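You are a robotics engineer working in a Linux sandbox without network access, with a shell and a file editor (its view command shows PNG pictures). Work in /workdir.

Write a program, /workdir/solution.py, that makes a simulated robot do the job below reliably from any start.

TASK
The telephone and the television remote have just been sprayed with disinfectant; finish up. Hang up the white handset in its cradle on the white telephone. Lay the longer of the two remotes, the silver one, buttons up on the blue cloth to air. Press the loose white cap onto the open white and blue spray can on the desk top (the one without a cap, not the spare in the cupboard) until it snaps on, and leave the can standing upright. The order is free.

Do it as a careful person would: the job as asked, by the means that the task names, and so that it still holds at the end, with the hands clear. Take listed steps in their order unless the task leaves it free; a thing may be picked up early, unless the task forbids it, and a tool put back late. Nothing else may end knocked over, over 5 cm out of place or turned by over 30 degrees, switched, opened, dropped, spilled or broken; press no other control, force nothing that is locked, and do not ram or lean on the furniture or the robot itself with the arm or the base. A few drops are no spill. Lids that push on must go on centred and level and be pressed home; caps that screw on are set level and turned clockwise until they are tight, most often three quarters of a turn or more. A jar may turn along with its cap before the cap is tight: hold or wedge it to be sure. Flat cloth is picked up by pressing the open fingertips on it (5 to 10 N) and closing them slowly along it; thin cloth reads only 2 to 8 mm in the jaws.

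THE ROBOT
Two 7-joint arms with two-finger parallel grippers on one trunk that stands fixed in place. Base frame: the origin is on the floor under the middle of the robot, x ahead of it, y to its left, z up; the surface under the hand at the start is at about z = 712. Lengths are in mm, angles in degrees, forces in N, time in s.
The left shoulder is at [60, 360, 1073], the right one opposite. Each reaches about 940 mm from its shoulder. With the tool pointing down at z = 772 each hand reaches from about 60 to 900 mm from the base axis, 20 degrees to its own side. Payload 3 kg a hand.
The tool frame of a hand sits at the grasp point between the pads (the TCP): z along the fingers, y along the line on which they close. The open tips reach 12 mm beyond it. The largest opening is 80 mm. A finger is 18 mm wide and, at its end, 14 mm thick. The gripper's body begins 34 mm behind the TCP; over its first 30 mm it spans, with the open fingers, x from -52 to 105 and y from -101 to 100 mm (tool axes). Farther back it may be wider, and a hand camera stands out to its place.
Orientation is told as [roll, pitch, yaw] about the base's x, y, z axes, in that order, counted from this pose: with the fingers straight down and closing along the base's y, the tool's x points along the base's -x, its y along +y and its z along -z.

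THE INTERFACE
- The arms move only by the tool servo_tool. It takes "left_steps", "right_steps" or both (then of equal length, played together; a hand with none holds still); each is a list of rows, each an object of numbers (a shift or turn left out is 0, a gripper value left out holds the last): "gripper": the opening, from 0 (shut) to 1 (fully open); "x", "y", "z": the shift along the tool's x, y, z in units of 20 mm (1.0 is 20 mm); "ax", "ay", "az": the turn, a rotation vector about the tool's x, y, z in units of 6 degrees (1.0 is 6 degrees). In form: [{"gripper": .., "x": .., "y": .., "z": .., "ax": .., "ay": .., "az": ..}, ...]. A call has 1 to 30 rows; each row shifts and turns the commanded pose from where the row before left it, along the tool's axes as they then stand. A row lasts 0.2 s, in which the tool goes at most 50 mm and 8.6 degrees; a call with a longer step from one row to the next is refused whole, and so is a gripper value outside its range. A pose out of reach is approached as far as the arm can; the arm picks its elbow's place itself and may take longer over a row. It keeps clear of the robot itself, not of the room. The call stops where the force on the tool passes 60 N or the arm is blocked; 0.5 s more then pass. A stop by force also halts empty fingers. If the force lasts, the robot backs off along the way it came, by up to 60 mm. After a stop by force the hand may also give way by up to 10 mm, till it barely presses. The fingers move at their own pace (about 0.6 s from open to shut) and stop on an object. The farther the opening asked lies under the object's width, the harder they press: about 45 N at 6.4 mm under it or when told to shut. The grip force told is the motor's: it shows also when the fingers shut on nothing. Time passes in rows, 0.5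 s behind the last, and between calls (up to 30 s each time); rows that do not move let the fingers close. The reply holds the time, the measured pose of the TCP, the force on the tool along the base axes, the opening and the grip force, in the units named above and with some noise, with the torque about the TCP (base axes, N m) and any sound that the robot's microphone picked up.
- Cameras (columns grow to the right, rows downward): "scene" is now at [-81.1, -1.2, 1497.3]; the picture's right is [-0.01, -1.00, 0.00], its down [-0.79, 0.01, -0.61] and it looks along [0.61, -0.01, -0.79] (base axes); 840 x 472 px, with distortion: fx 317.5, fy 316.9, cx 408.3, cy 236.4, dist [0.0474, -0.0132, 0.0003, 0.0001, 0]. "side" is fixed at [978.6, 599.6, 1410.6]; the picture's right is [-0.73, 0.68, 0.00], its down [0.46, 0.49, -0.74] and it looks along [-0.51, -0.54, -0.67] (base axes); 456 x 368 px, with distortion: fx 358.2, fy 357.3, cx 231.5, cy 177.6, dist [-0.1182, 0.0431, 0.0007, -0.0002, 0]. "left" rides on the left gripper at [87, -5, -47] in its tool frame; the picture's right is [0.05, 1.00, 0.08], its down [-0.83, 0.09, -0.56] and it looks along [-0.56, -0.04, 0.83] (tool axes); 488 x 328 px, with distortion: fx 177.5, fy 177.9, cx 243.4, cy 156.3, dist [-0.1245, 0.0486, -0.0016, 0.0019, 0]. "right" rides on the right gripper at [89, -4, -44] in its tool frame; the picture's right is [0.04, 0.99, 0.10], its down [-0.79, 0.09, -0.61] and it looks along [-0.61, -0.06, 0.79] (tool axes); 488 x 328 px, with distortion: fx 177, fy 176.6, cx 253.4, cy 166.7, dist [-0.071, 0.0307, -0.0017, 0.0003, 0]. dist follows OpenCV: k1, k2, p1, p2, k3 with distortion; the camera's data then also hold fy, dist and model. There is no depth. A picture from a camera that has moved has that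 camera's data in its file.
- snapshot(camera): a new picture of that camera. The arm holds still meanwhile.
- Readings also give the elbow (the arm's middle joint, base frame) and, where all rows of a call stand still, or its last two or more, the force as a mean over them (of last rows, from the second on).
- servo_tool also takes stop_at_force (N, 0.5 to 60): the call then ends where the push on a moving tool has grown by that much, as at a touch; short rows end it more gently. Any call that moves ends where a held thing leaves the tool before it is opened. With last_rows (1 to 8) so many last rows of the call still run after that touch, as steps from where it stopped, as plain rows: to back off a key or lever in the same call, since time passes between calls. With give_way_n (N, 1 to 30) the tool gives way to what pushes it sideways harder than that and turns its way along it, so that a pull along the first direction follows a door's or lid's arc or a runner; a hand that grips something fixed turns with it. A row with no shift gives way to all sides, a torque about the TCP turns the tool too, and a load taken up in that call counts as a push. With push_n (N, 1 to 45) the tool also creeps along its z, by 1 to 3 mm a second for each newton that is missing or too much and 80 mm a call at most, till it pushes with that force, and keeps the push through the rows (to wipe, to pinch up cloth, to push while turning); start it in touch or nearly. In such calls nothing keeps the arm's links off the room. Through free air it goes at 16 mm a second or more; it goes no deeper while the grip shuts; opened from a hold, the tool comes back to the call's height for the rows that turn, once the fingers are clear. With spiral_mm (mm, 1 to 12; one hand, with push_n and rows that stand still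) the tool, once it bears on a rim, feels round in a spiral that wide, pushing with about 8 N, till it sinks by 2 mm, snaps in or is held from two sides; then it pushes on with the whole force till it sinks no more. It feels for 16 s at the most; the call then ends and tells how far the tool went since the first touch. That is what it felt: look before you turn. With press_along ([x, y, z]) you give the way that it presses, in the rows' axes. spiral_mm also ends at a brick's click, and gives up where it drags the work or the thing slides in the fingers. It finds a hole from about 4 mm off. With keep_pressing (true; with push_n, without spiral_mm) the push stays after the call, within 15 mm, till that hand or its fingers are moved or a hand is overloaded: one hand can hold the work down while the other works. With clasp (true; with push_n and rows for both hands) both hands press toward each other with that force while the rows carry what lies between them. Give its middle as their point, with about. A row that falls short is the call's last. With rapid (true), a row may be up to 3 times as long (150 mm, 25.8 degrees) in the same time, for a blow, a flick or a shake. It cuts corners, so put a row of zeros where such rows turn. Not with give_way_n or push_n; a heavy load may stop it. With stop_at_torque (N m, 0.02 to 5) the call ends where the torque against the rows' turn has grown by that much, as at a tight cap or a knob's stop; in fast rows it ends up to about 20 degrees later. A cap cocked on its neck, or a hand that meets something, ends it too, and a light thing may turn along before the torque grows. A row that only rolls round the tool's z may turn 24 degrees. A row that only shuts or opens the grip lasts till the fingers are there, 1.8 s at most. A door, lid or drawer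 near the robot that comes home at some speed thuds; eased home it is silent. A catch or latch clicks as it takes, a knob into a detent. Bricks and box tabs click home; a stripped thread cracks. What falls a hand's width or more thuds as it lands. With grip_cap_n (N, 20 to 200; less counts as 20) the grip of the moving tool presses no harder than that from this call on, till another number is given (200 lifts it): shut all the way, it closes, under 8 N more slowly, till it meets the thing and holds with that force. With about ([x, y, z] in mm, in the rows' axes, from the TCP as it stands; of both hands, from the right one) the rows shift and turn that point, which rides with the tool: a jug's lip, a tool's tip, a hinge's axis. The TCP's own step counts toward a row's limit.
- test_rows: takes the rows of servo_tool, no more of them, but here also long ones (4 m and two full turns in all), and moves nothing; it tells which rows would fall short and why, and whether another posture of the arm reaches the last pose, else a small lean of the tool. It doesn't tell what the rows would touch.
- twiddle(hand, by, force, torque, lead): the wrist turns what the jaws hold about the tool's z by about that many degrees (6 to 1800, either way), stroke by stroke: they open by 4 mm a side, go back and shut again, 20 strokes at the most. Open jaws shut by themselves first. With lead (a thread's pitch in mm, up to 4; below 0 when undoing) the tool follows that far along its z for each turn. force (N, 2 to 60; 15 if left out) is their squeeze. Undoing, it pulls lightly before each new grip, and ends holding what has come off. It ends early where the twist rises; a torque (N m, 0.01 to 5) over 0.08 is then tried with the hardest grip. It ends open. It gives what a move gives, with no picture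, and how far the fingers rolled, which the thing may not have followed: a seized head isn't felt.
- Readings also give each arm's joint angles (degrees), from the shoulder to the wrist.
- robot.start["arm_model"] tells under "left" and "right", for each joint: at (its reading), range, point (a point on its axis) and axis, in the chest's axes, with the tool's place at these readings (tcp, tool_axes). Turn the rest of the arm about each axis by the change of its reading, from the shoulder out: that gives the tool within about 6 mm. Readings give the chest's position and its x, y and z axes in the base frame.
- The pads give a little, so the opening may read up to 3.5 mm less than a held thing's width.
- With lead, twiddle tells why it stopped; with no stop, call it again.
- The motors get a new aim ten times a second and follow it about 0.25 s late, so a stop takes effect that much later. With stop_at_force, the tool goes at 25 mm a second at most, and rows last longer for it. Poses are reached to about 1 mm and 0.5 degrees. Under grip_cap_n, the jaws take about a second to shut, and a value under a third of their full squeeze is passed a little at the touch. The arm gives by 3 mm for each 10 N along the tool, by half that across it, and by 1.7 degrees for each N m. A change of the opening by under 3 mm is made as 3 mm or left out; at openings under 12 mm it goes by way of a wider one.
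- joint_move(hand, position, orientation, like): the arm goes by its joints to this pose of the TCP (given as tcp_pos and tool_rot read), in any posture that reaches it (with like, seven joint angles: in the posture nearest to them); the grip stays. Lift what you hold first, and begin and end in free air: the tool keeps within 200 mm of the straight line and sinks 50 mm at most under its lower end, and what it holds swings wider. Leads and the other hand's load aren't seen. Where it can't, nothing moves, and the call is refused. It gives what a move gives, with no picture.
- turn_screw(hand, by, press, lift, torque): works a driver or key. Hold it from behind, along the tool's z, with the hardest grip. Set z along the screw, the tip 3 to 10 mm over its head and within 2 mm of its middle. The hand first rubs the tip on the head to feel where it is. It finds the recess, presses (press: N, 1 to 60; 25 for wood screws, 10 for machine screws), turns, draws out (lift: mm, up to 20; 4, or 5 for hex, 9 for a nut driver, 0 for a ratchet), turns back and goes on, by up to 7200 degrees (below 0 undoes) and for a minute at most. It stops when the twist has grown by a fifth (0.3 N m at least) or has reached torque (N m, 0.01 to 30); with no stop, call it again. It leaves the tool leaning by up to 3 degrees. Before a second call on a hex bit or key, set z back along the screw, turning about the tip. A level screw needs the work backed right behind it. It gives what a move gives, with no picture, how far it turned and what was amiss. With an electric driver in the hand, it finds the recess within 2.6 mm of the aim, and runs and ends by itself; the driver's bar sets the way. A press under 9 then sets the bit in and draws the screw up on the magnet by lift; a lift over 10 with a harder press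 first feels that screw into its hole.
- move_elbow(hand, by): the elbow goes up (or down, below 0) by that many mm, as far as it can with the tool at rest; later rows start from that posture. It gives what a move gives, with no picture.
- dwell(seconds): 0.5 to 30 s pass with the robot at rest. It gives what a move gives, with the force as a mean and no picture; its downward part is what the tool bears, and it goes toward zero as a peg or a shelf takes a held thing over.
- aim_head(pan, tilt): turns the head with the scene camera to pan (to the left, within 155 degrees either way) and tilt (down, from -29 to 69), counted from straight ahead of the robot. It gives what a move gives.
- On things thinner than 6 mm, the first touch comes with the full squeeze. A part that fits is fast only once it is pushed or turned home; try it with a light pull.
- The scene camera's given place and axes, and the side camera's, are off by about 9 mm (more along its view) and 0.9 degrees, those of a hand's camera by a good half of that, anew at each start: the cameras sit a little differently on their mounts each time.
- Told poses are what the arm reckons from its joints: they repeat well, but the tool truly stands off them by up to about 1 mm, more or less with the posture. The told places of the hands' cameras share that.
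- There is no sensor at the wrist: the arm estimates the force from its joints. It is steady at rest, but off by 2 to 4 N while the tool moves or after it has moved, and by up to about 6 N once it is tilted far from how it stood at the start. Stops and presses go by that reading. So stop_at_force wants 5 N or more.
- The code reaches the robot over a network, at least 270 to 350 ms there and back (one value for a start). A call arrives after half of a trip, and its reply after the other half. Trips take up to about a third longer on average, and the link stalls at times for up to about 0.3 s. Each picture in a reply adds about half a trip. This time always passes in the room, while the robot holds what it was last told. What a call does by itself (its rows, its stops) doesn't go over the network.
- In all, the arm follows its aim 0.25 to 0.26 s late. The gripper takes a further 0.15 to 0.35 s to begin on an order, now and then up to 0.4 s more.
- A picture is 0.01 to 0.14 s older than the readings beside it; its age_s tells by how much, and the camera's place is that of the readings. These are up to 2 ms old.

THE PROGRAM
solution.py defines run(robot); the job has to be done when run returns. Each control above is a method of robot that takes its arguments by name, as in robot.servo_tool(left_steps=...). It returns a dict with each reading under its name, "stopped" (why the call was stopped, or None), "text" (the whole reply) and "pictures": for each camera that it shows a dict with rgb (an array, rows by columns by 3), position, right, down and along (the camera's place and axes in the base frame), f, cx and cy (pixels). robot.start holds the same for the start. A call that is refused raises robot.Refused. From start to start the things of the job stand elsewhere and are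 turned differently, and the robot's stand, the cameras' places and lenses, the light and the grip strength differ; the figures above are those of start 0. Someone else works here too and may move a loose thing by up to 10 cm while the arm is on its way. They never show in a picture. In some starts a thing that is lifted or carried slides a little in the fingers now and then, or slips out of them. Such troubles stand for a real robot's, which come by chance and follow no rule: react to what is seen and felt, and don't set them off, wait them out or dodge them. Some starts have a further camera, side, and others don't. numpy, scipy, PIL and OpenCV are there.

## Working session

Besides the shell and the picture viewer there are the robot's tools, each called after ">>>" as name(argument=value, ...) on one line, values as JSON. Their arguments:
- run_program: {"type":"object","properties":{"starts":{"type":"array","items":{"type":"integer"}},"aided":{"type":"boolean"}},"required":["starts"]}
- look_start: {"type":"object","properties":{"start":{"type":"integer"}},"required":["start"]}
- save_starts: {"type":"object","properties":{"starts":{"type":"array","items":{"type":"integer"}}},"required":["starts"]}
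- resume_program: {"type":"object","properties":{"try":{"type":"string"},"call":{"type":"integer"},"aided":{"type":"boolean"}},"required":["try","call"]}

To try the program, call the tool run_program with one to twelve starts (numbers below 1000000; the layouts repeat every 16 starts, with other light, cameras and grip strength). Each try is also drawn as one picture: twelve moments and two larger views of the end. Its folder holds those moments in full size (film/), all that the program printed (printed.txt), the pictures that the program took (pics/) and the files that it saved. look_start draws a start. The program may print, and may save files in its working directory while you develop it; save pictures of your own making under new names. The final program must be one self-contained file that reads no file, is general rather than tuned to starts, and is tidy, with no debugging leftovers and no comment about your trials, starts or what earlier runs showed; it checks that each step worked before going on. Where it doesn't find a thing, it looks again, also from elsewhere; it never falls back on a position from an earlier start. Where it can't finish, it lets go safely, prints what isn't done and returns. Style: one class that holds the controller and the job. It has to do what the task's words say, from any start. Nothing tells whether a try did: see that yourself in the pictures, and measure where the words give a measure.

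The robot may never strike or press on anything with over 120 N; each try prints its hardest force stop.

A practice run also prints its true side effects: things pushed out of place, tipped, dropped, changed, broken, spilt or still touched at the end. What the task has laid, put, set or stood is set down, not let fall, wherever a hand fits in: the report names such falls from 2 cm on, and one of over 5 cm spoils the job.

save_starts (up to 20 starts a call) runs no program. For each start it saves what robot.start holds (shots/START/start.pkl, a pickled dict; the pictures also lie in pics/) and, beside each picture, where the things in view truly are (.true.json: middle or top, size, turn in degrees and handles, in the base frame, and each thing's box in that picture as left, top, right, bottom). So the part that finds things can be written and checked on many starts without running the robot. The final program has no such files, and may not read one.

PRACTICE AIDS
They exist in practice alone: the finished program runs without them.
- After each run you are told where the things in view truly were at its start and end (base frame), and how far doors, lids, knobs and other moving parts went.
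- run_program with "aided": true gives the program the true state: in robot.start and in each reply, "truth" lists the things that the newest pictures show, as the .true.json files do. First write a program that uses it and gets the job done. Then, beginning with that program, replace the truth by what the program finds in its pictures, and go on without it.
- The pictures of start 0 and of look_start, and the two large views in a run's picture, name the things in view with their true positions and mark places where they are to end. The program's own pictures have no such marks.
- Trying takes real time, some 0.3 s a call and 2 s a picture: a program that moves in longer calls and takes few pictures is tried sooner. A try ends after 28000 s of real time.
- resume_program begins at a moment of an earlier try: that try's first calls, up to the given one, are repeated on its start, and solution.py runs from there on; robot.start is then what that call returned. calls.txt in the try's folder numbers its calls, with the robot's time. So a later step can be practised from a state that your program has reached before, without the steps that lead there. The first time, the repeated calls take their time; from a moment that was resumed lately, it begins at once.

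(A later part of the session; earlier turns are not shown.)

```bash
cd /workdir; cat dev/p4.py
```

```text
# ---------------------------------------------------------------- the job

STEPS = {"handset": "hanging up the handset", "cap": "capping the spray can",
         "remote": "laying the remote on the cloth"}
BASE_OF = {"handset": "phone", "cap": "can", "remote": "cloth"}
SEATS = {"phone": CRADLE, "can": CAP_SEAT, "cloth": CLOTH_TOP}
PARKED = {hand: tool_pose([330, 600 * side, 1150], 0) for hand, side in SIDE.items()}
REST_POSTURE = [-20, -38, -15, 140, -10, 76, -32]
SURVEY = [(-80, 260, 0, 10), (90, 220, -90, 25), (70, 20, -175, 35), (-120, 20, -60, 0)]  # x, y, yaw, pitch
HOME = {"handset": Record(sound="click", forces=(10, 15)), "cap": Record(sound="snap", forces=(14, 20, 26, 32, 38, 45))}
RUN_UPS = [(-150, 60, 0), (-150, 0, 0), (-80, 0, 0)]
TRIES = 9


def debug(*words):  # DEBUG
    with open("debug.txt", "a") as file:  # DEBUG
        print(*words, file=file)  # DEBUG


class DeskJob:
    """The controller and the job. A step that goes wrong raises RuntimeError and is tried anew."""

    def __init__(self, robot):
        self.robot = robot
        self.now = robot.start
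        self.mounts = {}
        self.desk, self.scale = 750.0, 1.06
        self.middle = np.array([650.0, 0.0, self.desk])
        self.things = {}
        self.clutter = self.spread = np.zeros((0, 3))
        self.load, self.tried = None, []
        self.fallen, self.gone_home = set(), set()

    def run(self):
        undone = list(STEPS)
        if self.keep_trying(self.get_bearings, 2):
            undone = [kind for kind in STEPS if not self.keep_trying(partial(self.work_on, kind), TRIES)]
        self.withdraw()
        print("Not done: " + "; ".join(STEPS[kind] for kind in undone) if undone else "All done.")

    def keep_trying(self, step, tries):
        """Repeat a step till it reports success. It is told whether the try before went wrong."""
        troubled = False
        for _ in range(tries):
            try:
                if step(troubled):
                    return True
                troubled = False
            except (RuntimeError, self.robot.Refused) as trouble:
                print(f"Trouble: {trouble}")
                debug("TROUBLE", self.now["t"], trouble)
                self.withdraw()
                troubled = True
        return False

    # ------------------------------------------------------------ moving

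    def call(self, control, **arguments):
        self.now = getattr(self.robot, control)(**arguments)
        self.gone_home |= {kind for kind, home in HOME.items() if home.sound in str(self.now.get("heard"))}
        if self.now.get("heard"):  # DEBUG
            debug("heard", self.now["t"], self.now["heard"])
        if self.load and ("left the tool" in str(self.now["stopped"]) or self.opening(self.load.hand) < 10):
            kind = self.give_up_load().held.kind
            self.things[kind] = changed(at_height(self.things[kind], self.desk), sure=False)
            if not (kind == "cap" and kind in self.gone_home):
                self.fallen.add(kind)
            raise RuntimeError(f"the {kind} slipped out of the fingers")

    def opening(self, hand):
        return self.now[f"{hand}_gripper_width"]

    def pose(self, hand):
        return tool_pose(self.now[f"{hand}_tcp_pos"], *self.now[f"{hand}_tool_rot"][::-1])

    def travel_height(self):
        return self.desk + BOUNDS["can"][1, 2] * self.scale + 75

    def steer(self, hand, goal, step=45.0, touch=None):
        start = self.pose(hand)
        swing = np.linalg.norm(angles_of(hand, goal) - angles_of(hand, start))
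        count = max(np.linalg.norm(goal.pos - start.pos) / step, swing / 7.5)
        shares = np.linspace(0, 1, int(count * (1 if touch else 1.5)) + 2)
        poses = between(hand, start, goal, shares if touch else shares ** 2 * (3 - 2 * shares))
        rows = rows_through([start, *(drawn_in(hand, pose, FULL_STRETCH + 1) for pose in poses[1:])])
        for first in range(0, len(rows), 30):
            self.call("servo_tool", **{f"{hand}_steps": rows[first:first + 30]},
                      **({"stop_at_force": touch} if touch else {}))
            if self.now["stopped"]:
                if touch and "as much as was asked" in self.now["stopped"]:
                    return True
                raise RuntimeError(self.now["stopped"])
        self.call("dwell", seconds=0.5)
        return False

    def move(self, hand, goal, step=45.0, touch=None):
        """Go to a pose in rows of at most step mm. With touch, stop at that force and return True."""
        for _ in range(2):
            if self.steer(hand, goal, step, touch):
                return True
            miss = relative(drawn_in(hand, goal, FULL_STRETCH + 1), self.pose(hand))
            if np.linalg.norm(miss.pos) < 4:
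                break
            debug("missed", hand, self.now["t"], miss.pos.round(1), turn_of(miss.axes).round(1), goal.pos.round())
        if np.linalg.norm(miss.pos) > 12 or np.linalg.norm(turn_of(miss.axes)) > 5:
            raise RuntimeError(f"the {hand} hand did not get where it was sent")
        return False

    def ease_to(self, hand, goal):
        """Go to a pose among the things, where nothing should be touched on the way."""
        if self.move(hand, goal, step=10, touch=10):
            raise RuntimeError(f"the {hand} hand met something on its way")

    def rise(self, hand):
        if self.pose(hand).pos[2] < self.travel_height() - 10:
            self.move(hand, at_height(self.pose(hand), self.travel_height()), step=30)

    def travel(self, hand, goal):
        """Take the empty hand over the things to a high pose, with the other hand out of the way."""
        self.park(OTHER[hand])
        self.rise(hand)
        self.move(hand, drawn_in(hand, goal))

    def park(self, hand):
        """Take a hand out of the way, and unwind the arm if its joints have wandered off."""
        if np.linalg.norm(self.pose(hand).pos - PARKED[hand].pos) > 20:
            self.rise(hand)
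            self.steer(hand, PARKED[hand])
            if np.abs(np.subtract(self.now[f"{hand}_joint angles"], REST_POSTURE)).max() > 20:
                self.call("joint_move", hand=hand, position=PARKED[hand].pos.tolist(), orientation=[0, 0, 0],
                          like=REST_POSTURE)
            self.set_opening(hand, FULL_OPENING)

    def park_both(self):
        for hand in SIDE:
            self.park(hand)

    def set_opening(self, hand, opening):
        if abs(opening - self.opening(hand)) > 1:
            self.call("servo_tool", **{f"{hand}_steps": [{"gripper": opening / FULL_OPENING}]})

    def press(self, hand, force, rows=({"z": 0.0},) * 3):
        """Push straight down with this force, through the rows."""
        down = self.pose(hand).axes.T @ -UP
        self.call("servo_tool", **{f"{hand}_steps": list(rows)}, push_n=force, press_along=down.tolist())

    def can_follow(self, hand, waypoints):
        poses = [self.pose(hand)]
        for waypoint in waypoints:
            legs = between(hand, poses[-1], waypoint, np.linspace(0.2, 1, 5))
            poses += [drawn_in(hand, pose, FULL_STRETCH + 1) for pose in legs]
        return "fall short" not in self.robot.test_rows(**{f"{hand}_steps": rows_through(poses)})["text"]

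    def withdraw(self):
        """Put back whatever is still held, and park both hands."""
        for action in (self.put_back, self.leave_here, *(partial(self.park, hand) for hand in [*SIDE] * 2)):
            try:
                action()
            except (RuntimeError, self.robot.Refused) as trouble:
                print(f"Trouble while withdrawing: {trouble}")

    # ------------------------------------------------------------ looking

    def look(self, camera):
        """A new view, with the robot's own parts masked. The fingers don't hide what they hold."""
        view = make_view(camera, self.robot.snapshot(camera=camera)["pictures"][camera])
        remount(view, self.mounts.get(camera, np.zeros(6)))
        for hand in SIDE:
            pose = self.pose(hand)
            fingers = [] if self.load else finger_boxes(self.opening(hand))
            for box in fingers + ([PALM] if hand == camera else HAND_BOXES):
                blank(view, pose.pos + box_points(box, 1.5 if self.mounts else 6) @ pose.axes.T)
            if hand != camera:
                arm = arm_at(hand, pose)
                joints = [arm.flange, arm.wrist, self.now[f"{hand}_elbow"], SHOULDER[hand]]
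                for ends in zip(joints, joints[1:]):
                    blank(view, np.vstack([box_points((end, end), 65) for end in ends]))
        return view

    def head_view(self, point):
        self.call("aim_head", pan=heading(point), tilt=47.0)
        self.call("dwell", seconds=0.5)
        return self.look("scene")

    def hand_view(self, hand, point, swing=0.0):
        """A view of a point from above, with the camera swung round it by this angle."""
        yaw = heading(point - SHOULDER[hand]) - SIDE[hand] * swing
        above = tool_pose(point - 30 * turn(UP * yaw)[:, 0], yaw, 15)
        self.travel(hand, drawn_in(hand, at_height(above, self.travel_height() + 15), EASY_STRETCH + 20))
        return self.look(hand)

    def views_of(self, point):
        """Views of a point from three sides by the nearer hand, and one from the head."""
        hand = min(SIDE, key=lambda hand: max(level_distance(point, SHOULDER[hand]), 800)
                   + 0.1 * level_distance(point, self.pose(hand).pos))
        views = [self.hand_view(hand, point, swing) for swing in (110, 30, -60)]
        return views + [self.head_view(point)]

    def end_view(self, cap):
        """A close, slanted view of one end of a cap that lies on its side."""
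        obstacles, choices = self.obstacles(cap.kind), []
        for hand, swing, back, height in product(SIDE, (0, -30, 30), (60, 0), (70, 130, 200, 270)):
            yaw = heading(cap.axes[:, 2]) + swing
            pose = tool_pose(centre_of(cap) + turn(UP * yaw) @ [-back, 0, height], yaw)
            cost = strain(hand, pose, FULL_OPENING, obstacles) + (abs(swing) + height - back) / 20
            choices.append(Record(hand=hand, pose=drawn_in(hand, pose), cost=min(cost, 1000 - height)))
        best = min(choices, key=lambda choice: choice.cost)
        self.travel(best.hand, at_height(best.pose, self.travel_height()))
        self.ease_to(best.hand, best.pose)
        return self.look(best.hand)

    def survey_views(self):
        self.park_both()
        views = [self.head_view(self.middle)]
        centre = np.array([340 + 0.4 * self.middle[0], 0.7 * self.middle[1], self.travel_height() + 15])
        for (hand, side), (x, y, yaw, pitch) in product(SIDE.items(), SURVEY):
            self.travel(hand, tool_pose(centre + [x, side * y, 0], side * yaw, pitch))
            views.append(self.look(hand))
        return views

    def whole_desk(self, step=4.0):
        return grid(self.middle, (400, 640), step, self.desk)

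    def spot_cloth(self):
        """Find the cloth from the head and from a hand; the two sight lines give its height."""
        sights = []
        for aside in (0, 300, -300):
            head = self.head_view(self.middle + [0, aside, 0])
            cloth = find_cloth([head], self.whole_desk(), self.scale)
            if cloth:
                hand = self.hand_view("left", cloth.pos + [60, 100 + aside / 4, 0], 70)
                again = find_cloth([hand], grid(cloth.pos, (300, 300), 4, self.desk), self.scale)
                if again:
                    sights = [(head.pos, cloth.pos), (hand.pos, again.pos)]
                    break
                self.park("left")
        if not sights:
            raise RuntimeError("the blue cloth is not to be seen")
        across = [np.eye(3) - np.outer(unit(end - eye), unit(end - eye)) for eye, end in sights]
        return np.linalg.solve(sum(across), sum(matrix @ eye for matrix, (eye, _) in zip(across, sights)))

    def get_bearings(self, _troubled):
        """Measure the cameras' mounts, the desk's height and the workplace's scale; find the things."""
        self.park_both()
        cloth = self.spot_cloth()
        self.middle, self.desk = cloth + [200, -150, 0], float(np.clip(cloth[2], 620, 870))
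        views = self.survey_views()
        pairs = match_patches(views, self.whole_desk(1.5) + UP * 12)
        if len(pairs) < 60:
            raise RuntimeError("the cameras' pictures don't match up")
        self.mounts = solve_mounts(views, pairs)
        self.desk = lowest_level(views, pairs, self.desk)
        sized = [self.find(kind, views, self.whole_desk(), growth=0.05) for kind in ("handset", "phone", "cap")]
        if not any(sized):
            raise RuntimeError("none of the white things is to be seen")
        self.scale = float(np.median([thing.scale for thing in sized if thing]))
        kinds = [*STEPS, *BASE_OF.values()]
        self.take_stock(views, kinds)
        self.spread = np.vstack([cloth, *(surface_of(self.things[kind]) for kind in kinds if self.things[kind])])
        debug("bearings", round(self.desk, 1), round(self.scale, 3), {k: t.pos.round().tolist() for k, t in self.things.items() if t and "can" in k})
        return True

    def take_stock(self, views, kinds):
        """Find these things anywhere on the desk, along with what stands and lies in the way."""
        desk = self.whole_desk()
        self.things["green can"] = next(iter(candidates(views, "green can", desk, self.scale)), None)
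        for kind in kinds:
            self.things[kind] = self.find(kind, views, desk)
        known = [thing for thing in self.things.values() if thing and thing.kind != "black can"]
        front = min(thing.pos[0] for thing in known) + 40
        for number, can in enumerate(candidates(views, "black can", desk[desk[:, 0, 0] > front], self.scale, 3)):
            apart = all(gap_between(thing, box_of(thing), can.pos[None]) > 60 for thing in known)
            self.things[f"black can {number}"] = can if apart and can.likeness > 0.12 else None
        bare = [without(view, *filter(None, self.things.values())) for view in views]
        low = desk + UP * 10
        self.clutter = low[::2, ::2][binary_opening(light_map(bare, low, 0.25) > 0.3, iterations=4)[::2, ::2]]

    def find(self, kind, views, area, growth=0.0):
        """Search an area of the desk for a thing; None if it isn't there."""
        if kind == "cloth":
            return find_cloth(views, area, self.scale)
        guesses = self.guesses(kind, views, area)
        fits = [fit_outline(views, guess, freedoms(shift=10, rise=0.7, yaw=5, growth=growth)) for guess in guesses]
        if fits and kind in ATTITUDES and not growth:
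            fits += fit_tumbled(views, [guesses[np.argmax([merit_of(fit) for fit in fits])]])
            for height in (0, 16, 34):
                if max(fits, key=merit_of).support < 0.65:
                    fits += fit_tumbled(views, self.guesses(kind, views, area + UP * height))
        best = max(fits, key=merit_of, default=None)
< truncated lines 292-515 >
...ate(*([kind, base] if way.goal.base else [kind]))
        return self.is_done(kind)

    def in_place(self, kind):
        """Whether a thing is where it belongs. One that fell there is still to be set down properly."""
        thing, base = self.things[kind], levelled(self.things[BASE_OF[kind]])
        off = thing.pos - placed(base, SEATS[base.kind])
        debug("in place?", self.now["t"], kind, off.round(1), round(lean_of(thing), 1), self.gone_home, getattr(thing, "buttons_up", None))
        return (np.hypot(*off[:2]) < (35 if kind == "remote" else 6) and abs(off[2]) < 5 and lean_of(thing) < 5
                and kind not in self.fallen)

    def is_done(self, kind):
        return self.in_place(kind) and (kind in self.gone_home if kind in HOME else self.things[kind].buttons_up)

    def approach(self, kind, grasp):
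        """Bring the hand to just over a grasp, checking on the way that the thing is still there."""
        hand = grasp.hand
        self.travel(hand, at_height(carried(levelled(self.things[kind]), grasp), self.travel_height()))
        self.set_opening(hand, grasp.opening)
        for height in (90, 35, 22):
            seen, view = self.things[kind], self.look(hand)
            if fit_outline([view], seen, freedoms(1), (2,)).seen > 30:
                seen = self.follow(seen, [view], 0.35)
            if not seen:
                raise RuntimeError(f"the {kind} is no longer where it was")
            self.things[kind] = seen
            self.ease_to(hand, raised(carried(levelled(seen), grasp), height))

    def drag(self, hand, pose, force):
        """Go level to a pose while pressing down."""
        start = self.pose(hand)
        poses = between(hand, start, at_height(pose, start.pos[2]), np.linspace(0, 1, 31))
        self.press(hand, force, rows_through(poses))

    def slide(self, kind, way):
        """Draw a thing over the desk, in the grip or under the fingertips, so that its cord can't get under it."""
        hand = way.grasp.hand
        if way.grasp.width:
            self.take(kind, way.grasp)
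            self.drag(hand, self.tool_for(way.goal), 6)
            debug("dragged", (carried(self.pose(hand), self.load.held).pos - way.goal.pos).round(1), self.now[f"{hand}_force"])
            self.let_go()
            return
        self.approach(kind, way.grasp)
        start, end = (raised(carried(levelled(pose), way.grasp), -12) for pose in (self.things[kind], way.goal))
        if self.move(hand, start, step=3, touch=5):
            self.drag(hand, end, 9)
        else:
            self.ease_to(hand, end)
        debug("pressed along", (self.pose(hand).pos - end.pos).round(1), self.now[f"{hand}_force"])
        self.things[kind] = way.goal
        self.stand_clear(hand)

    def press_on_top(self, kind, grasp):
        """Press a thing home with the shut fingertips."""
        hand, pose = grasp.hand, carried(levelled(self.things[kind]), grasp)
        self.travel(hand, at_height(pose, self.travel_height()))
        self.set_opening(hand, 0)
        if self.move(hand, pose, step=3, touch=5):
            self.press_home(hand, kind)
        self.stand_clear(hand)

    def stand_clear(self, hand):
        self.move(hand, raised(self.pose(hand), 40), step=10)
        self.rise(hand)
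        self.set_opening(hand, FULL_OPENING)

    def take(self, kind, grasp):
        self.approach(kind, grasp)
        self.gone_home.discard(kind)
        hand, thing = grasp.hand, levelled(self.things[kind])
        self.ease_to(hand, carried(thing, grasp))
        self.set_opening(hand, 0)
        self.load = Record(hand=hand, opening=grasp.opening, held=held_by(grasp, thing),
                           origin=changed(thing, base=None, manner="set"))
        debug("take", kind, self.opening(hand), round(grasp.width, 1), self.now[f"{hand}_finger_force"], relative(carried(thing, grasp), self.pose(hand)).pos.round(1))
        if abs(self.opening(hand) - grasp.width) > 6:
            self.let_go()
            raise RuntimeError(f"the fingers did not close properly on the {kind}")

    def hand_over(self, meeting):
        """Hold the handset out and have the other hand take it; whichever hand ends up empty backs off."""
        giver, grasp = self.load.hand, meeting.taker
        self.move(giver, raised(self.pose(giver), 30), step=8)
        self.rise(giver)
        self.move(giver, self.tool_for(meeting), step=25)
        self.set_opening(grasp.hand, grasp.opening)
        self.move(grasp.hand, backed_off(carried(meeting, grasp)))
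        try:
            self.check_load()
            thing = self.things[meeting.kind] = carried(self.pose(giver), self.load.held)
            self.ease_to(grasp.hand, carried(thing, grasp))
            self.set_opening(grasp.hand, 0)
            debug("handed", self.now["t"], self.opening(grasp.hand), round(grasp.width, 1), self.now[f"{grasp.hand}_force"])
            if abs(self.opening(grasp.hand) - grasp.width) > 6:
                raise RuntimeError(f"the {grasp.hand} hand did not get hold of the {thing.kind}")
            self.load = Record(hand=grasp.hand, opening=grasp.opening, held=held_by(grasp, thing), origin=None)
        finally:
            empty = OTHER[self.load.hand] if self.load else grasp.hand
            self.set_opening(empty, 60)
            self.move(empty, backed_off(self.pose(empty)), step=10)
            self.park(empty)

    def give_up_load(self):
        """Note where the held thing is as it leaves the hand."""
        load, self.load = self.load, None
        self.things[load.held.kind] = carried(self.pose(load.hand), load.held)
        return load

    def let_go(self):
        if self.load:
            load = self.give_up_load()
            self.set_opening(load.hand, load.opening)
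            self.stand_clear(load.hand)

    def put_back(self):
        if self.load and self.load.origin:
            self.put(self.load.origin)

    def leave_here(self):
        """Lower whatever is held till it rests on something, and let go."""
        if self.load:
            try:
                self.move(self.load.hand, at_height(self.pose(self.load.hand), self.desk), step=5, touch=6)
            finally:
                self.let_go()

    def tool_for(self, goal):
        """The tool pose that brings the held thing to this pose."""
        return carried(goal, relative(self.load.held, Record(pos=np.zeros(3), axes=np.eye(3))))

    def check_load(self):
        """Measure how the held thing now sits in the fingers; returns the view, with it masked."""
        view, tool, held = self.look(self.load.hand), self.pose(self.load.hand), self.load.held
        x, y, z = tool.axes.T
        still = np.zeros(3)
        moves = [np.r_[shift, spin, 0] for shift, spin in
                 ((4 * x, still), (0.8 * y, still), (4 * z, still), (still, 3 * y), (still, 0.7 * z))]
        fits = []
        for pitch, along, out in product((0, -7, 7, -14, 14, -22, 22), (0, -7, 7), (0, 6)):
            guess = carried(tool, carried(Record(pos=np.array([along, 0, out]), axes=turn([0, pitch, 0])), held))
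            fit = relative(tool, fit_outline([view], guess, moves, (5, 4, 3, 2, 2)))
            slid = relative(held, fit)
            fits.append(changed(fit, merit=fit.support - 0.005 * np.linalg.norm([*slid.pos, *turn_of(slid.axes)])))
            if fit.support > 0.93:
                break
        best = max(fits, key=lambda fit: fit.merit)
        debug("load", self.now["t"], (best.pos - held.pos).round(1), turn_of(best.axes @ held.axes.T).round(1), round(best.support, 2), round(fits[0].support, 2))
        if best.support > 0.4:
            self.load.held = best
        return without(view, carried(tool, self.load.held))

    def check_base(self, goal, view):
        """Make sure that the phone or can is still under the held thing; returns the goal anew."""
        hand, before = self.load.hand, self.things[goal.base]
        mark, support = (changed(before, kind="dome"), 0.55) if goal.base == "can" else (before, 0.35)
        base = self.follow(mark, [view], support)
        if not base:
            over = self.pose(hand)
            self.move(hand, changed(over, pos=over.pos - 130 * unit(over.axes[:, 0] * [1, 1, 0]) + 20 * UP), step=25)
            base = self.follow(mark, [self.check_load()], support)
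            self.move(hand, over, step=25)
        if not base:
            raise RuntimeError(f"the {goal.base} is no longer where it was")
        self.things[goal.base] = changed(base, kind=goal.base)
        return carried(levelled(base), relative(levelled(before), goal))

    def carry_over(self, goal, clearance, cord_pull):
        """Lift the held thing as little as will clear everything, and carry it over its goal.

        The handset comes in low from behind, so that its cord trails it instead of lying under it.
        """
        hand, held = self.load.hand, self.load.held
        start, end = self.pose(hand), self.tool_for(raised(goal, clearance))
        is_clear = partial(way_is_clear, hand, held=held, opening=self.load.opening,
                           obstacles=self.obstacles(held.kind), margin=22)
        z = max(start.pos[2] + 45, end.pos[2], self.desk + (150 if held.kind == "handset" else 0))
        while z < self.travel_height() and not is_clear(at_height(start, z), at_height(end, z)):
            z += 15
        self.move(hand, raised(start, 30), step=8)
        self.move(hand, at_height(start, z), step=20)
        self.move(hand, at_height(end, z), step=25)
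        debug("carry", self.now["t"], round(z - self.desk), self.now[f"{hand}_force"])
        for offset in RUN_UPS if goal.base == "phone" else ():
            behind = changed(goal, pos=placed(goal, offset))
            low = self.tool_for(raised(behind, clearance))
            span = level_distance(placed(behind, CORD_PLUG), placed(self.things["phone"], CORD_SOCKET))
            high = at_height(low, max(z, self.desk + np.sqrt(max((cord_pull * self.scale) ** 2 - span ** 2, 0))))
            if is_clear(self.pose(hand), high) and is_clear(high, low) and is_clear(low, end):
                self.move(hand, high, step=25)
                debug("run-up", offset, round(high.pos[2] - self.desk), self.now[f"{hand}_force"])
                self.check_load()
                self.move(hand, self.tool_for(raised(behind, clearance + 30)), step=20)
                self.ease_to(hand, self.tool_for(raised(behind, clearance)))
                break
        self.check_load()
        self.ease_to(hand, self.tool_for(raised(goal, clearance)))

    def set_down(self, goal, cord_pull=0.0):
        """Carry the held thing to a goal and lower it by touch; tells whether it got all the way down."""
        hand, kind = self.load.hand, self.load.held.kind
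        rim = self.scale * (BOUNDS["can"][1, 2] - CAP_SEAT[2] if goal.base == "can" else 8)
        self.carry_over(goal, rim + 35, cord_pull)
        view = self.check_load()
        if goal.base in ("phone", "can"):
            goal = self.check_base(goal, view)
        self.gone_home.discard(kind)
        if self.move(hand, self.tool_for(raised(goal, rim + 12)), step=5, touch=8):
            debug("met early", self.now["t"], (carried(self.pose(hand), self.load.held).pos - goal.pos).round(1))
            return False
        self.check_load()
        self.ease_to(hand, self.tool_for(raised(goal, rim + 12)))
        touched = self.move(hand, self.tool_for(raised(goal, -8)), step=2.5, touch=5)
        debug("touch", self.now["t"], kind, touched, (carried(self.pose(hand), self.load.held).pos - goal.pos).round(1), self.now[f"{hand}_force"])
        if not touched or self.height_over(goal) > 12:
            return False
        self.press(hand, 7)
        debug("put", self.now["t"], kind, (carried(self.pose(hand), self.load.held).pos - goal.pos).round(1), self.now[f"{hand}_force"])
        return self.height_over(goal) < 4

    def height_over(self, goal):
        return carried(self.pose(self.load.hand), self.load.held).pos[2] - goal.pos[2]

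    def slip_off(self, goal):
        """Draw the held thing off whatever it has come down on, to the bare desk beside its goal."""
        hand, obstacles, taken = self.load.hand, self.obstacles(goal.kind), self.taken_ground(goal.kind)
        for x, y in ((40, 0), (80, 0), (40, 50), (40, -50), (-40, 0)):
            spot = changed(goal, pos=goal.pos + turn(UP * heading(goal.axes[:, 0])) @ [x, y, 0])
            if (self.height_over(goal) < 20 and gap_between(spot, box_of(spot), taken) > 8
                    and strain(hand, self.tool_for(spot), self.load.opening, obstacles) < np.inf):
                self.drag(hand, self.tool_for(spot), 6)
                self.check_load()
                debug("slip off", x, y, round(self.height_over(goal), 1))
                if self.height_over(goal) < 4:
                    return True
        return False

    def put(self, goal):
        """Set the held thing down at a goal, press it home and let go. On the desk, a spot nearby will do."""
        hand, kind = self.load.hand, self.load.held.kind
        if goal.base:
            is_down = any(self.set_down(goal, cord_pull) for cord_pull in (270, 305, 340))
        else:
            is_down = self.set_down(goal) or self.slip_off(goal)
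        if not is_down:
            raise RuntimeError(f"the {kind} does not come down on the {goal.base or 'desk'}")
        self.fallen.discard(kind)
        if kind in HOME and goal.base:
            self.press_home(hand, kind)
        self.let_go()

    def press_home(self, hand, kind):
        """Press harder and harder till the thing is heard to go home, then ease off."""
        for force in HOME[kind].forces:
            if kind not in self.gone_home:
                self.press(hand, force)
                debug("press", force, self.pose(hand).pos, self.now[f"{hand}_force"])
        if kind not in self.gone_home:
            self.steer(hand, raised(self.pose(hand), -6), step=1, touch=7)
            debug("press more", self.pose(hand).pos, self.now[f"{hand}_force"])
        self.press(hand, 4)
        debug("eased", self.pose(hand).pos, self.now[f"{hand}_force"])


class Recorder:  # DEBUG
    def __init__(self, robot):  # DEBUG
        self.robot, self.start, self.Refused = robot, robot.start, robot.Refused  # DEBUG
        self.note("start", {}, robot.start)  # DEBUG
    def note(self, name, arguments, reply):  # DEBUG
        import pickle  # DEBUG
        pictures = {c: {k: v for k, v in p.items() if k != "rgb"} for c, p in (reply.get("pictures") or {}).items()}  # DEBUG
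        with open("replies.pkl", "ab") as file:  # DEBUG
            pickle.dump((name, arguments, {**reply, "pictures": pictures}), file)  # DEBUG
        return reply  # DEBUG
    def __getattr__(self, name):  # DEBUG
        return lambda **arguments: self.note(name, arguments, getattr(self.robot, name)(**arguments))  # DEBUG
def run(robot):
    robot = Recorder(robot)  # DEBUG
    DeskJob(robot).run()
```

```bash
cd /workdir; sed -n 288,520p dev/p4.py
```

```text
            for height in (0, 16, 34):
                if max(fits, key=merit_of).support < 0.65:
                    fits += fit_tumbled(views, self.guesses(kind, views, area + UP * height))
        best = max(fits, key=merit_of, default=None)
        debug("find", kind, [(f.pos.round(1).tolist(), round(lean_of(f)), round(f.support, 2), round(float(f.likeness), 2)) for f in sorted(fits, key=merit_of)[:-4:-1]])
        if best is None or best.support < (0.33 if kind == "can" else 0.47):
            return None
        return fit_outline(views, right_way_round(views, best), freedoms(3, 0.7, 0, 2, growth), (3, 2))

    def guesses(self, kind, views, area):
        """Where a thing may be; round parts of the other things don't count."""
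        return [guess for guess in candidates(views, kind, area, self.scale) if kind not in ROUND or all(
            gap_between(other, box_of(other), at_height(guess, other.pos[2] + 10).pos[None])
            for other in self.others(kind))]

    def follow(self, thing, views, support=0.45):
        """A thing's pose anew, if the views show it about where it was; else None."""
        if thing.kind == "cloth":
            return find_cloth(views, grid(thing.pos, (260, 260), 4, self.desk), self.scale)
        spatial = len(views) > 1
        fit = fit_outline(views, thing, freedoms(2, 1.5 * spatial, 0.7 * spatial, 1.5), (4, 3, 2, 2))
        if fit.support < 0.7:
            loose = fit_outline(views, thing, freedoms(6, 6 * spatial, 6 * spatial, 3), (12, 8, 8, 5, 5, 3, 2, 2))
            fit = loose if loose.support > fit.support + 0.1 else fit
        debug("follow", self.now["t"], thing.kind, fit.pos.round(1), (fit.pos - thing.pos).round(1), round(heading(fit.axes[:, 0]), 1), "lean", round(lean_of(fit), 1), round(fit.support, 2), fit.seen)
        return fit if fit.support > support and fit.seen > 20 else None

    def seek_near(self, last, views):
        """A thing's pose anew, where it was or nearby; None if the views don't show it."""
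        followed = self.follow(last, views)
        if followed and (last.kind not in STEPS or followed.support > 0.7):
            return followed
        found = self.find(last.kind, views, grid(last.pos, (230, 230), 4, self.desk))
        return found if not followed or found and found.support > followed.support + 0.12 else followed

    def locate(self, *kinds):
        """Look afresh at these things; search nearby, then the whole desk, for any that has gone."""
        views, aim = [], None
        for kind in kinds:
            last, found = self.things.get(kind), None
            if last:
                if aim is None or level_distance(aim, last.pos) > 120:
                    views, aim = self.views_of(last.pos), last.pos
                found = self.seek_near(last, views)
            self.things[kind] = found
            if not found:
                views, aim = self.survey_views(), None
                self.take_stock(views, [kind])
            if not self.things[kind]:
                raise RuntimeError(f"the {kind} is not to be seen")
            self.things[kind] = self.examine(self.things[kind], views)
            views = [without(view, self.things[kind]) for view in views]

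    def examine(self, thing, views):
        """A thing, with what its outline leaves open settled: which way round and which way up it is."""
        if thing.kind == "remote":
            return changed(thing, sure=True, buttons_up=shows_buttons(views, thing))
        if thing.kind == "cap" and 45 < lean_of(thing) < 135:
            ends = [self.end_view(way) for way in (thing, turned_round(thing))]
            thing = self.follow(thing, ends + views) or thing
            debug("ends", [[round(hollowness(view, way), 2) for view in ends + views] for way in (thing, turned_round(thing))])
            return right_way_round(ends + views, thing)
        return thing if thing.sure else right_way_round(views, thing)

    # ------------------------------------------------------------ planning

    def others(self, kind):
        return [thing for thing in self.things.values() if thing and thing.kind not in (kind, "cloth")]

    def obstacles(self, kind):
        return Record(desk=self.desk, things=[surface_of(thing) for thing in self.others(kind)])

    def goals_of(self, thing):
        """The poses in which a thing may end, each with a cost."""
        cord = self.inspect_cloth() if thing.kind == "remote" else None
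        base = levelled(self.things[BASE_OF[thing.kind]])
        seat = changed(thing, pos=placed(base, SEATS[base.kind]), axes=base.axes, cost=0.0, base=base.kind, manner="set")
        if thing.kind == "handset":
            return [seat]
        if thing.kind == "cap":
            return [changed(seat, axes=turn(UP * yaw)) for yaw in range(0, 360, 20)]
        goals = []
        for x, y, yaw in product((0, -14, 14), (0, -14, 14), range(0, 360, 15)):
            goal = changed(seat, pos=seat.pos + [x, y, 0], axes=base.axes @ turn(UP * yaw))
            crowding = max(20 - gap_between(goal, box_of(goal), cord), 0)
            goal.cost = (x * x + y * y) / 60 + (wrap(yaw - 45, 90) / 30) ** 2 + (crowding / 3) ** 2
            goals.append(goal)
        return sorted(goals, key=lambda goal: goal.cost)

    def inspect_cloth(self):
        """Look where the cloth lies by now; returns points of the cord, if that lies on or near it."""
        view = without(self.head_view(self.things["cloth"].pos), self.things["remote"])
        cloth = self.follow(self.things["cloth"], [view])
        if not cloth:
            raise RuntimeError("the cloth is no longer where it was")
        self.things["cloth"] = cloth
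        around = grid(cloth.pos + [80, 0, 0], (160, 200), 4, self.desk + 10)
        return around[(light_map([view], around) > 0.45) & (blue_map([view], around) < 0.15)]

    def taken_ground(self, kind):
        """Points of everything on the desk but this thing and its cord."""
        thing, cloth = self.things[kind], self.things["cloth"]
        apart = np.linalg.norm(self.clutter - placed(thing, CORD_PLUG), axis=1) > (90 if kind == "handset" else 0)
        return np.vstack([*self.obstacles(kind).things, self.clutter[apart], *([surface_of(cloth)] if cloth else [])])

    def free_poses(self, thing, attitudes, step):
        """Poses of a thing on the bare desk, within the rectangle that the things of the job span."""
        points = grid(thing.pos, (450, 450), step, self.desk).reshape(-1, 3)
        low, high = self.spread.min(0) + [90, 0, -50], self.spread.max(0) + [0, 50, 0]
        points = points[((points > low) & (points < high)).all(1)]
        taken = self.taken_ground(thing.kind)
        models = [resting(thing, axes, np.zeros(3)) for axes in attitudes]
        poses = (changed(model, pos=model.pos + point) for point, model in product(points, models))
        return [pose for pose in poses if gap_between(pose, box_of(pose), taken) > 0.4 * step]

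    def stops_for(self, thing, goal):
        """Poses in which a thing may be left on its way to a goal, each with a cost. A slanting cap lies down."""
        yaws = heading(thing.axes[:, 0]) + np.arange(0, 360, 20)
        pitches = (0, 108, -108) if thing.kind == "cap" else (0,)
        attitudes = [turn(UP * yaw) @ turn([0, pitch, 0]) for yaw, pitch in product(yaws, pitches)]
        stops = []
        for pose in self.free_poses(thing, attitudes, 75 if thing.kind == "cap" else 30):
            cost = 22 + (level_distance(pose.pos, thing.pos) + level_distance(pose.pos, goal.pos)) / 60
            if thing.kind == "handset":
                cost += self.cord_cost(thing, pose) + (turn_of(relative(goal, pose).axes)[2] / 60) ** 2
            stops.append(changed(pose, base=None, manner="set", cost=cost))
        return [stop for stop in stops if stop.cost < np.inf]

    def cord_cost(self, handset, stop):
        """A cost for the cord being squeezed by the handset at a stop; infinite if it's short or sweeps a can."""
        phone = self.things["phone"]
        socket = placed(phone, CORD_SOCKET)
        before, after = (np.linspace(socket, placed(pose, CORD_PLUG), 15) for pose in (handset, stop))
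        if level_distance(socket, after[-1]) > max(level_distance(socket, before[-1]), 310 * self.scale):
            return np.inf
        cans = np.reshape([thing.pos for thing in self.things.values() if thing and thing.kind in CAN_FRONT], (-1, 3))
        gaps = [cdist(cord, cans).min(initial=500) for cord in np.linspace(before, after, 6)]
        if min(gaps) < min(gaps[0] - 5, 55):
            return np.inf
        cups = placed(stop, [(-67, 0, 0), (67, 0, 0)])
        room = gap_between(phone, box_of(phone), placed(stop, [1.3 * CORD_PLUG]))
        return ((max(60 - cdist(cups, np.vstack([before[:11], after[:11]])).min(), 0) / 15) ** 2
                + (max(35 - room, 0) / 8) ** 2)

    def doubt(self, pose, opening):
        """A cost for fingers that would come down on clutter, and for a grasp like one tried before."""
        cost = sum(2 * max(6 - gap_between(pose, [box], self.clutter), 0) for box in finger_boxes(opening))
        for off in (relative(earlier, pose) for earlier in self.tried):
            cost += 10 * np.exp(-off.pos @ off.pos / 400) * (1 + (np.linalg.norm(turn_of(off.axes)) < 15))
        return cost

    def grasps_now(self, thing, grasps, obstacles):
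        rated = [changed(grasp, cost=grasp.cost + self.doubt(carried(thing, grasp), grasp.opening))
                 for grasp in workable(thing, grasps, obstacles)]
        return sorted(rated, key=lambda grasp: grasp.cost)

    def ways_of(self, thing, grasps, obstacles):
        """Ways to move a thing to its goal or, where that is awkward, to a better place; cheapest first."""
        goals = self.goals_of(thing)
        ways = transfers(thing, grasps, goals, obstacles)
        if ways and ways[0].cost < 30:
            return ways
        stops = self.stops_for(thing, goals[0])
        if thing.kind == "handset":
            root = placed(self.things["phone"], np.linspace(CORD_SOCKET, CORD_SOCKET - [100, 0, 0], 5))
            meeting = np.array([np.clip(root[-1, 0], 500, 620), 110, self.travel_height() - 20])
            ways += handovers(thing, grasps, meeting, goals, obstacles)
            if lean_of(thing) < 10 and thing.pos[2] < self.desk + 12:
                taken = np.vstack([self.taken_ground(thing.kind), root])
                slides = [changed(stop, manner="slid") for stop in stops if slides_freely(thing, stop, taken)]
                short = [stop for stop in slides
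                         if level_distance(stop.pos, thing.pos) < 220 and stop.axes[:, 0] @ thing.axes[:, 0] > 0.4]
                for side in (1, -1):
                    presses = varied(self.grasps_now(thing, presses_on(thing, side), obstacles))
                    ahead = [stop for stop in short if side * relative(thing, stop).pos[1] < 0]
                    ways += relays(thing, presses, ahead, goals, obstacles)
                stops = slides + [changed(stop, cost=stop.cost + 20) for stop in stops]
        ways += relays(thing, grasps if thing.kind in ROUND else varied(grasps), stops, goals, obstacles)
        return sorted(ways, key=lambda way: way.cost)

    def can_go(self, thing, way, obstacles):
        """Whether the arms can follow a way to move a thing, and a hand that takes it over can go on."""
        grasp, goal = way.grasp, way.goal
        start, end = carried(thing, grasp), carried(goal, grasp)
        high = [at_height(pose, self.travel_height()) for pose in (start, end)]
        lead_in = [backed_off(start) if start.pos[2] > self.desk + 150 else high[0], start]
        if goal.manner == "slid":
            return (way_is_clear(grasp.hand, start, end, held_by(grasp, thing), grasp.opening, obstacles, 2)
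                    and self.can_follow(grasp.hand, [*lead_in, end, high[1]]))
        if goal.manner == "handed":
            return (self.can_follow(grasp.hand, [*lead_in, high[0], end, backed_off(end)])
                    and any(self.can_go(goal, onward, obstacles)
                            for onward in self.ways_of(goal, [goal.taker], obstacles)[:8]))
        return self.can_follow(grasp.hand, [*lead_in, *high, end])

    def plan(self, kind, held_grasp=None):
        """The cheapest way to move a thing, from where it lies or from the grasp by which it is held."""
        thing, obstacles = levelled(self.things[kind]), self.obstacles(kind)
        grasps = [held_grasp] if held_grasp else self.grasps_now(thing, grasps_of(thing), obstacles)
        for way in self.ways_of(thing, grasps, obstacles)[:60]:
            debug("plan", kind, "-", way.grasp.hand, way.goal.manner, "cost", round(way.cost), "at", way.grasp.pos.round(), way.grasp.width and round(way.grasp.width), *(angles_of(way.grasp.hand, carried(pose, way.grasp)).round() for pose in (thing, way.goal)), "to", way.goal.pos.round(), round(heading(way.goal.axes[:, 0])), round(lean_of(way.goal)), getattr(way.goal, "base", None), *(round(arm_at(way.grasp.hand, carried(pose, way.grasp)).stretch) for pose in (thing, way.goal)))
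            if self.can_go(thing, way, obstacles):
                self.tried.append(carried(thing, way.grasp))
                return way
        raise RuntimeError(f"neither hand has a free way to move the {kind}")

    # ------------------------------------------------------------ handling

    def work_on(self, kind, troubled):
        """Make one move toward a step's end, look at the outcome, and tell whether the step is done."""
        base = BASE_OF[kind]
        if troubled or not (self.things[kind] and self.things[base] and self.things[kind].sure):
            self.locate(kind, base)
            if self.is_done(kind):
                return True
        self.park_both()
        way = self.plan(kind)
        if kind in HOME and self.in_place(kind):
            self.press_on_top(kind, way.grasp)
        elif way.goal.manner == "slid":
            self.slide(kind, way)
        else:
            self.take(kind, way.grasp)
            while way.goal.manner == "handed":
                self.hand_over(way.goal)
                way = self.plan(kind, way.goal.taker)
            self.put(way.goal)
        self.locate(*([kind, base] if way.goal.base else [kind]))
        return self.is_done(kind)

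    def in_place(self, kind):
        """Whether a thing is where it belongs. One that fell there is still to be set down properly."""
        thing, base = self.things[kind], levelled(self.things[BASE_OF[kind]])
```

```bash
cd /workdir; cat dev/pt.py; cat dev/t40.py; ls runs/036_start200 | head -20; grep -n "dome" dev/p[123].py
```

```text
# pt.py run cols scale gain times... : snapshots nearest to these robot times
import sys; sys.path.insert(0,'/workdir/dev')
from replay import *; from mont import mont
F=Fake(sys.argv[1]); ims=[]
for t in sys.argv[5:]:
    n=min(F.snaps,key=lambda n:abs(F.R[n][2]['t']-float(t))); i=cv2.imread(F.reply(n)['file'])
    if i.shape[1]>600: i=i[90:418,176:664].copy()
    cv2.putText(i,f"{n} t{F.R[n][2]['t']:.0f}",(5,15),0,0.5,(0,255,255),1); ims.append(i)
mont(ims,'/workdir/dev/v.png',int(sys.argv[2]),float(sys.argv[3]),float(sys.argv[4]))
from rp import *
from sol import *
import glob
def urun(run):
    f=f'/workdir/runs/{run}/bear.pkl'
    if not os.path.exists(f):
        from t7 import world
        c=world(int(run.split('start')[1])%16)['cloth'].pos; Run.truth,old=(lambda s,n:{'blue screen cloth':{'centre':c+[0,0,3]}}),Run.truth
        Run(run); Run.truth=old
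    return Run(run)
if __name__=='__main__':
    r=urun('035_start184'); V=[r.view(r.at(t)) for t in (776,782,789,792)]; g=grid([573,124],(260,260),4,r.desk); b=blue_map(V,g+CLOTH_TOP)
    print(np.nanpercentile(b,[50,80,90,93,95,97,99]).round(2).tolist())
    im=cv2.applyColorMap(np.clip(np.nan_to_num(b)*255,0,255).astype(np.uint8),cv2.COLORMAP_JET); m=np.repeat(((b>0.22)*255).astype(np.uint8)[...,None],3,2)
    mont([cv2.resize(i[::-1,::-1],None,fx=2.5,fy=2.5,interpolation=0) for i in (im,m)],'v.png',2)
calls.txt
debug.txt
film
film.png
pics
printed.txt
replies.pkl
solution.py
dev/p1.py:141:    "dome": DOME,
dev/p1.py:147:ROUND = ("cap", "can", "dome", "green can", "black can")
```

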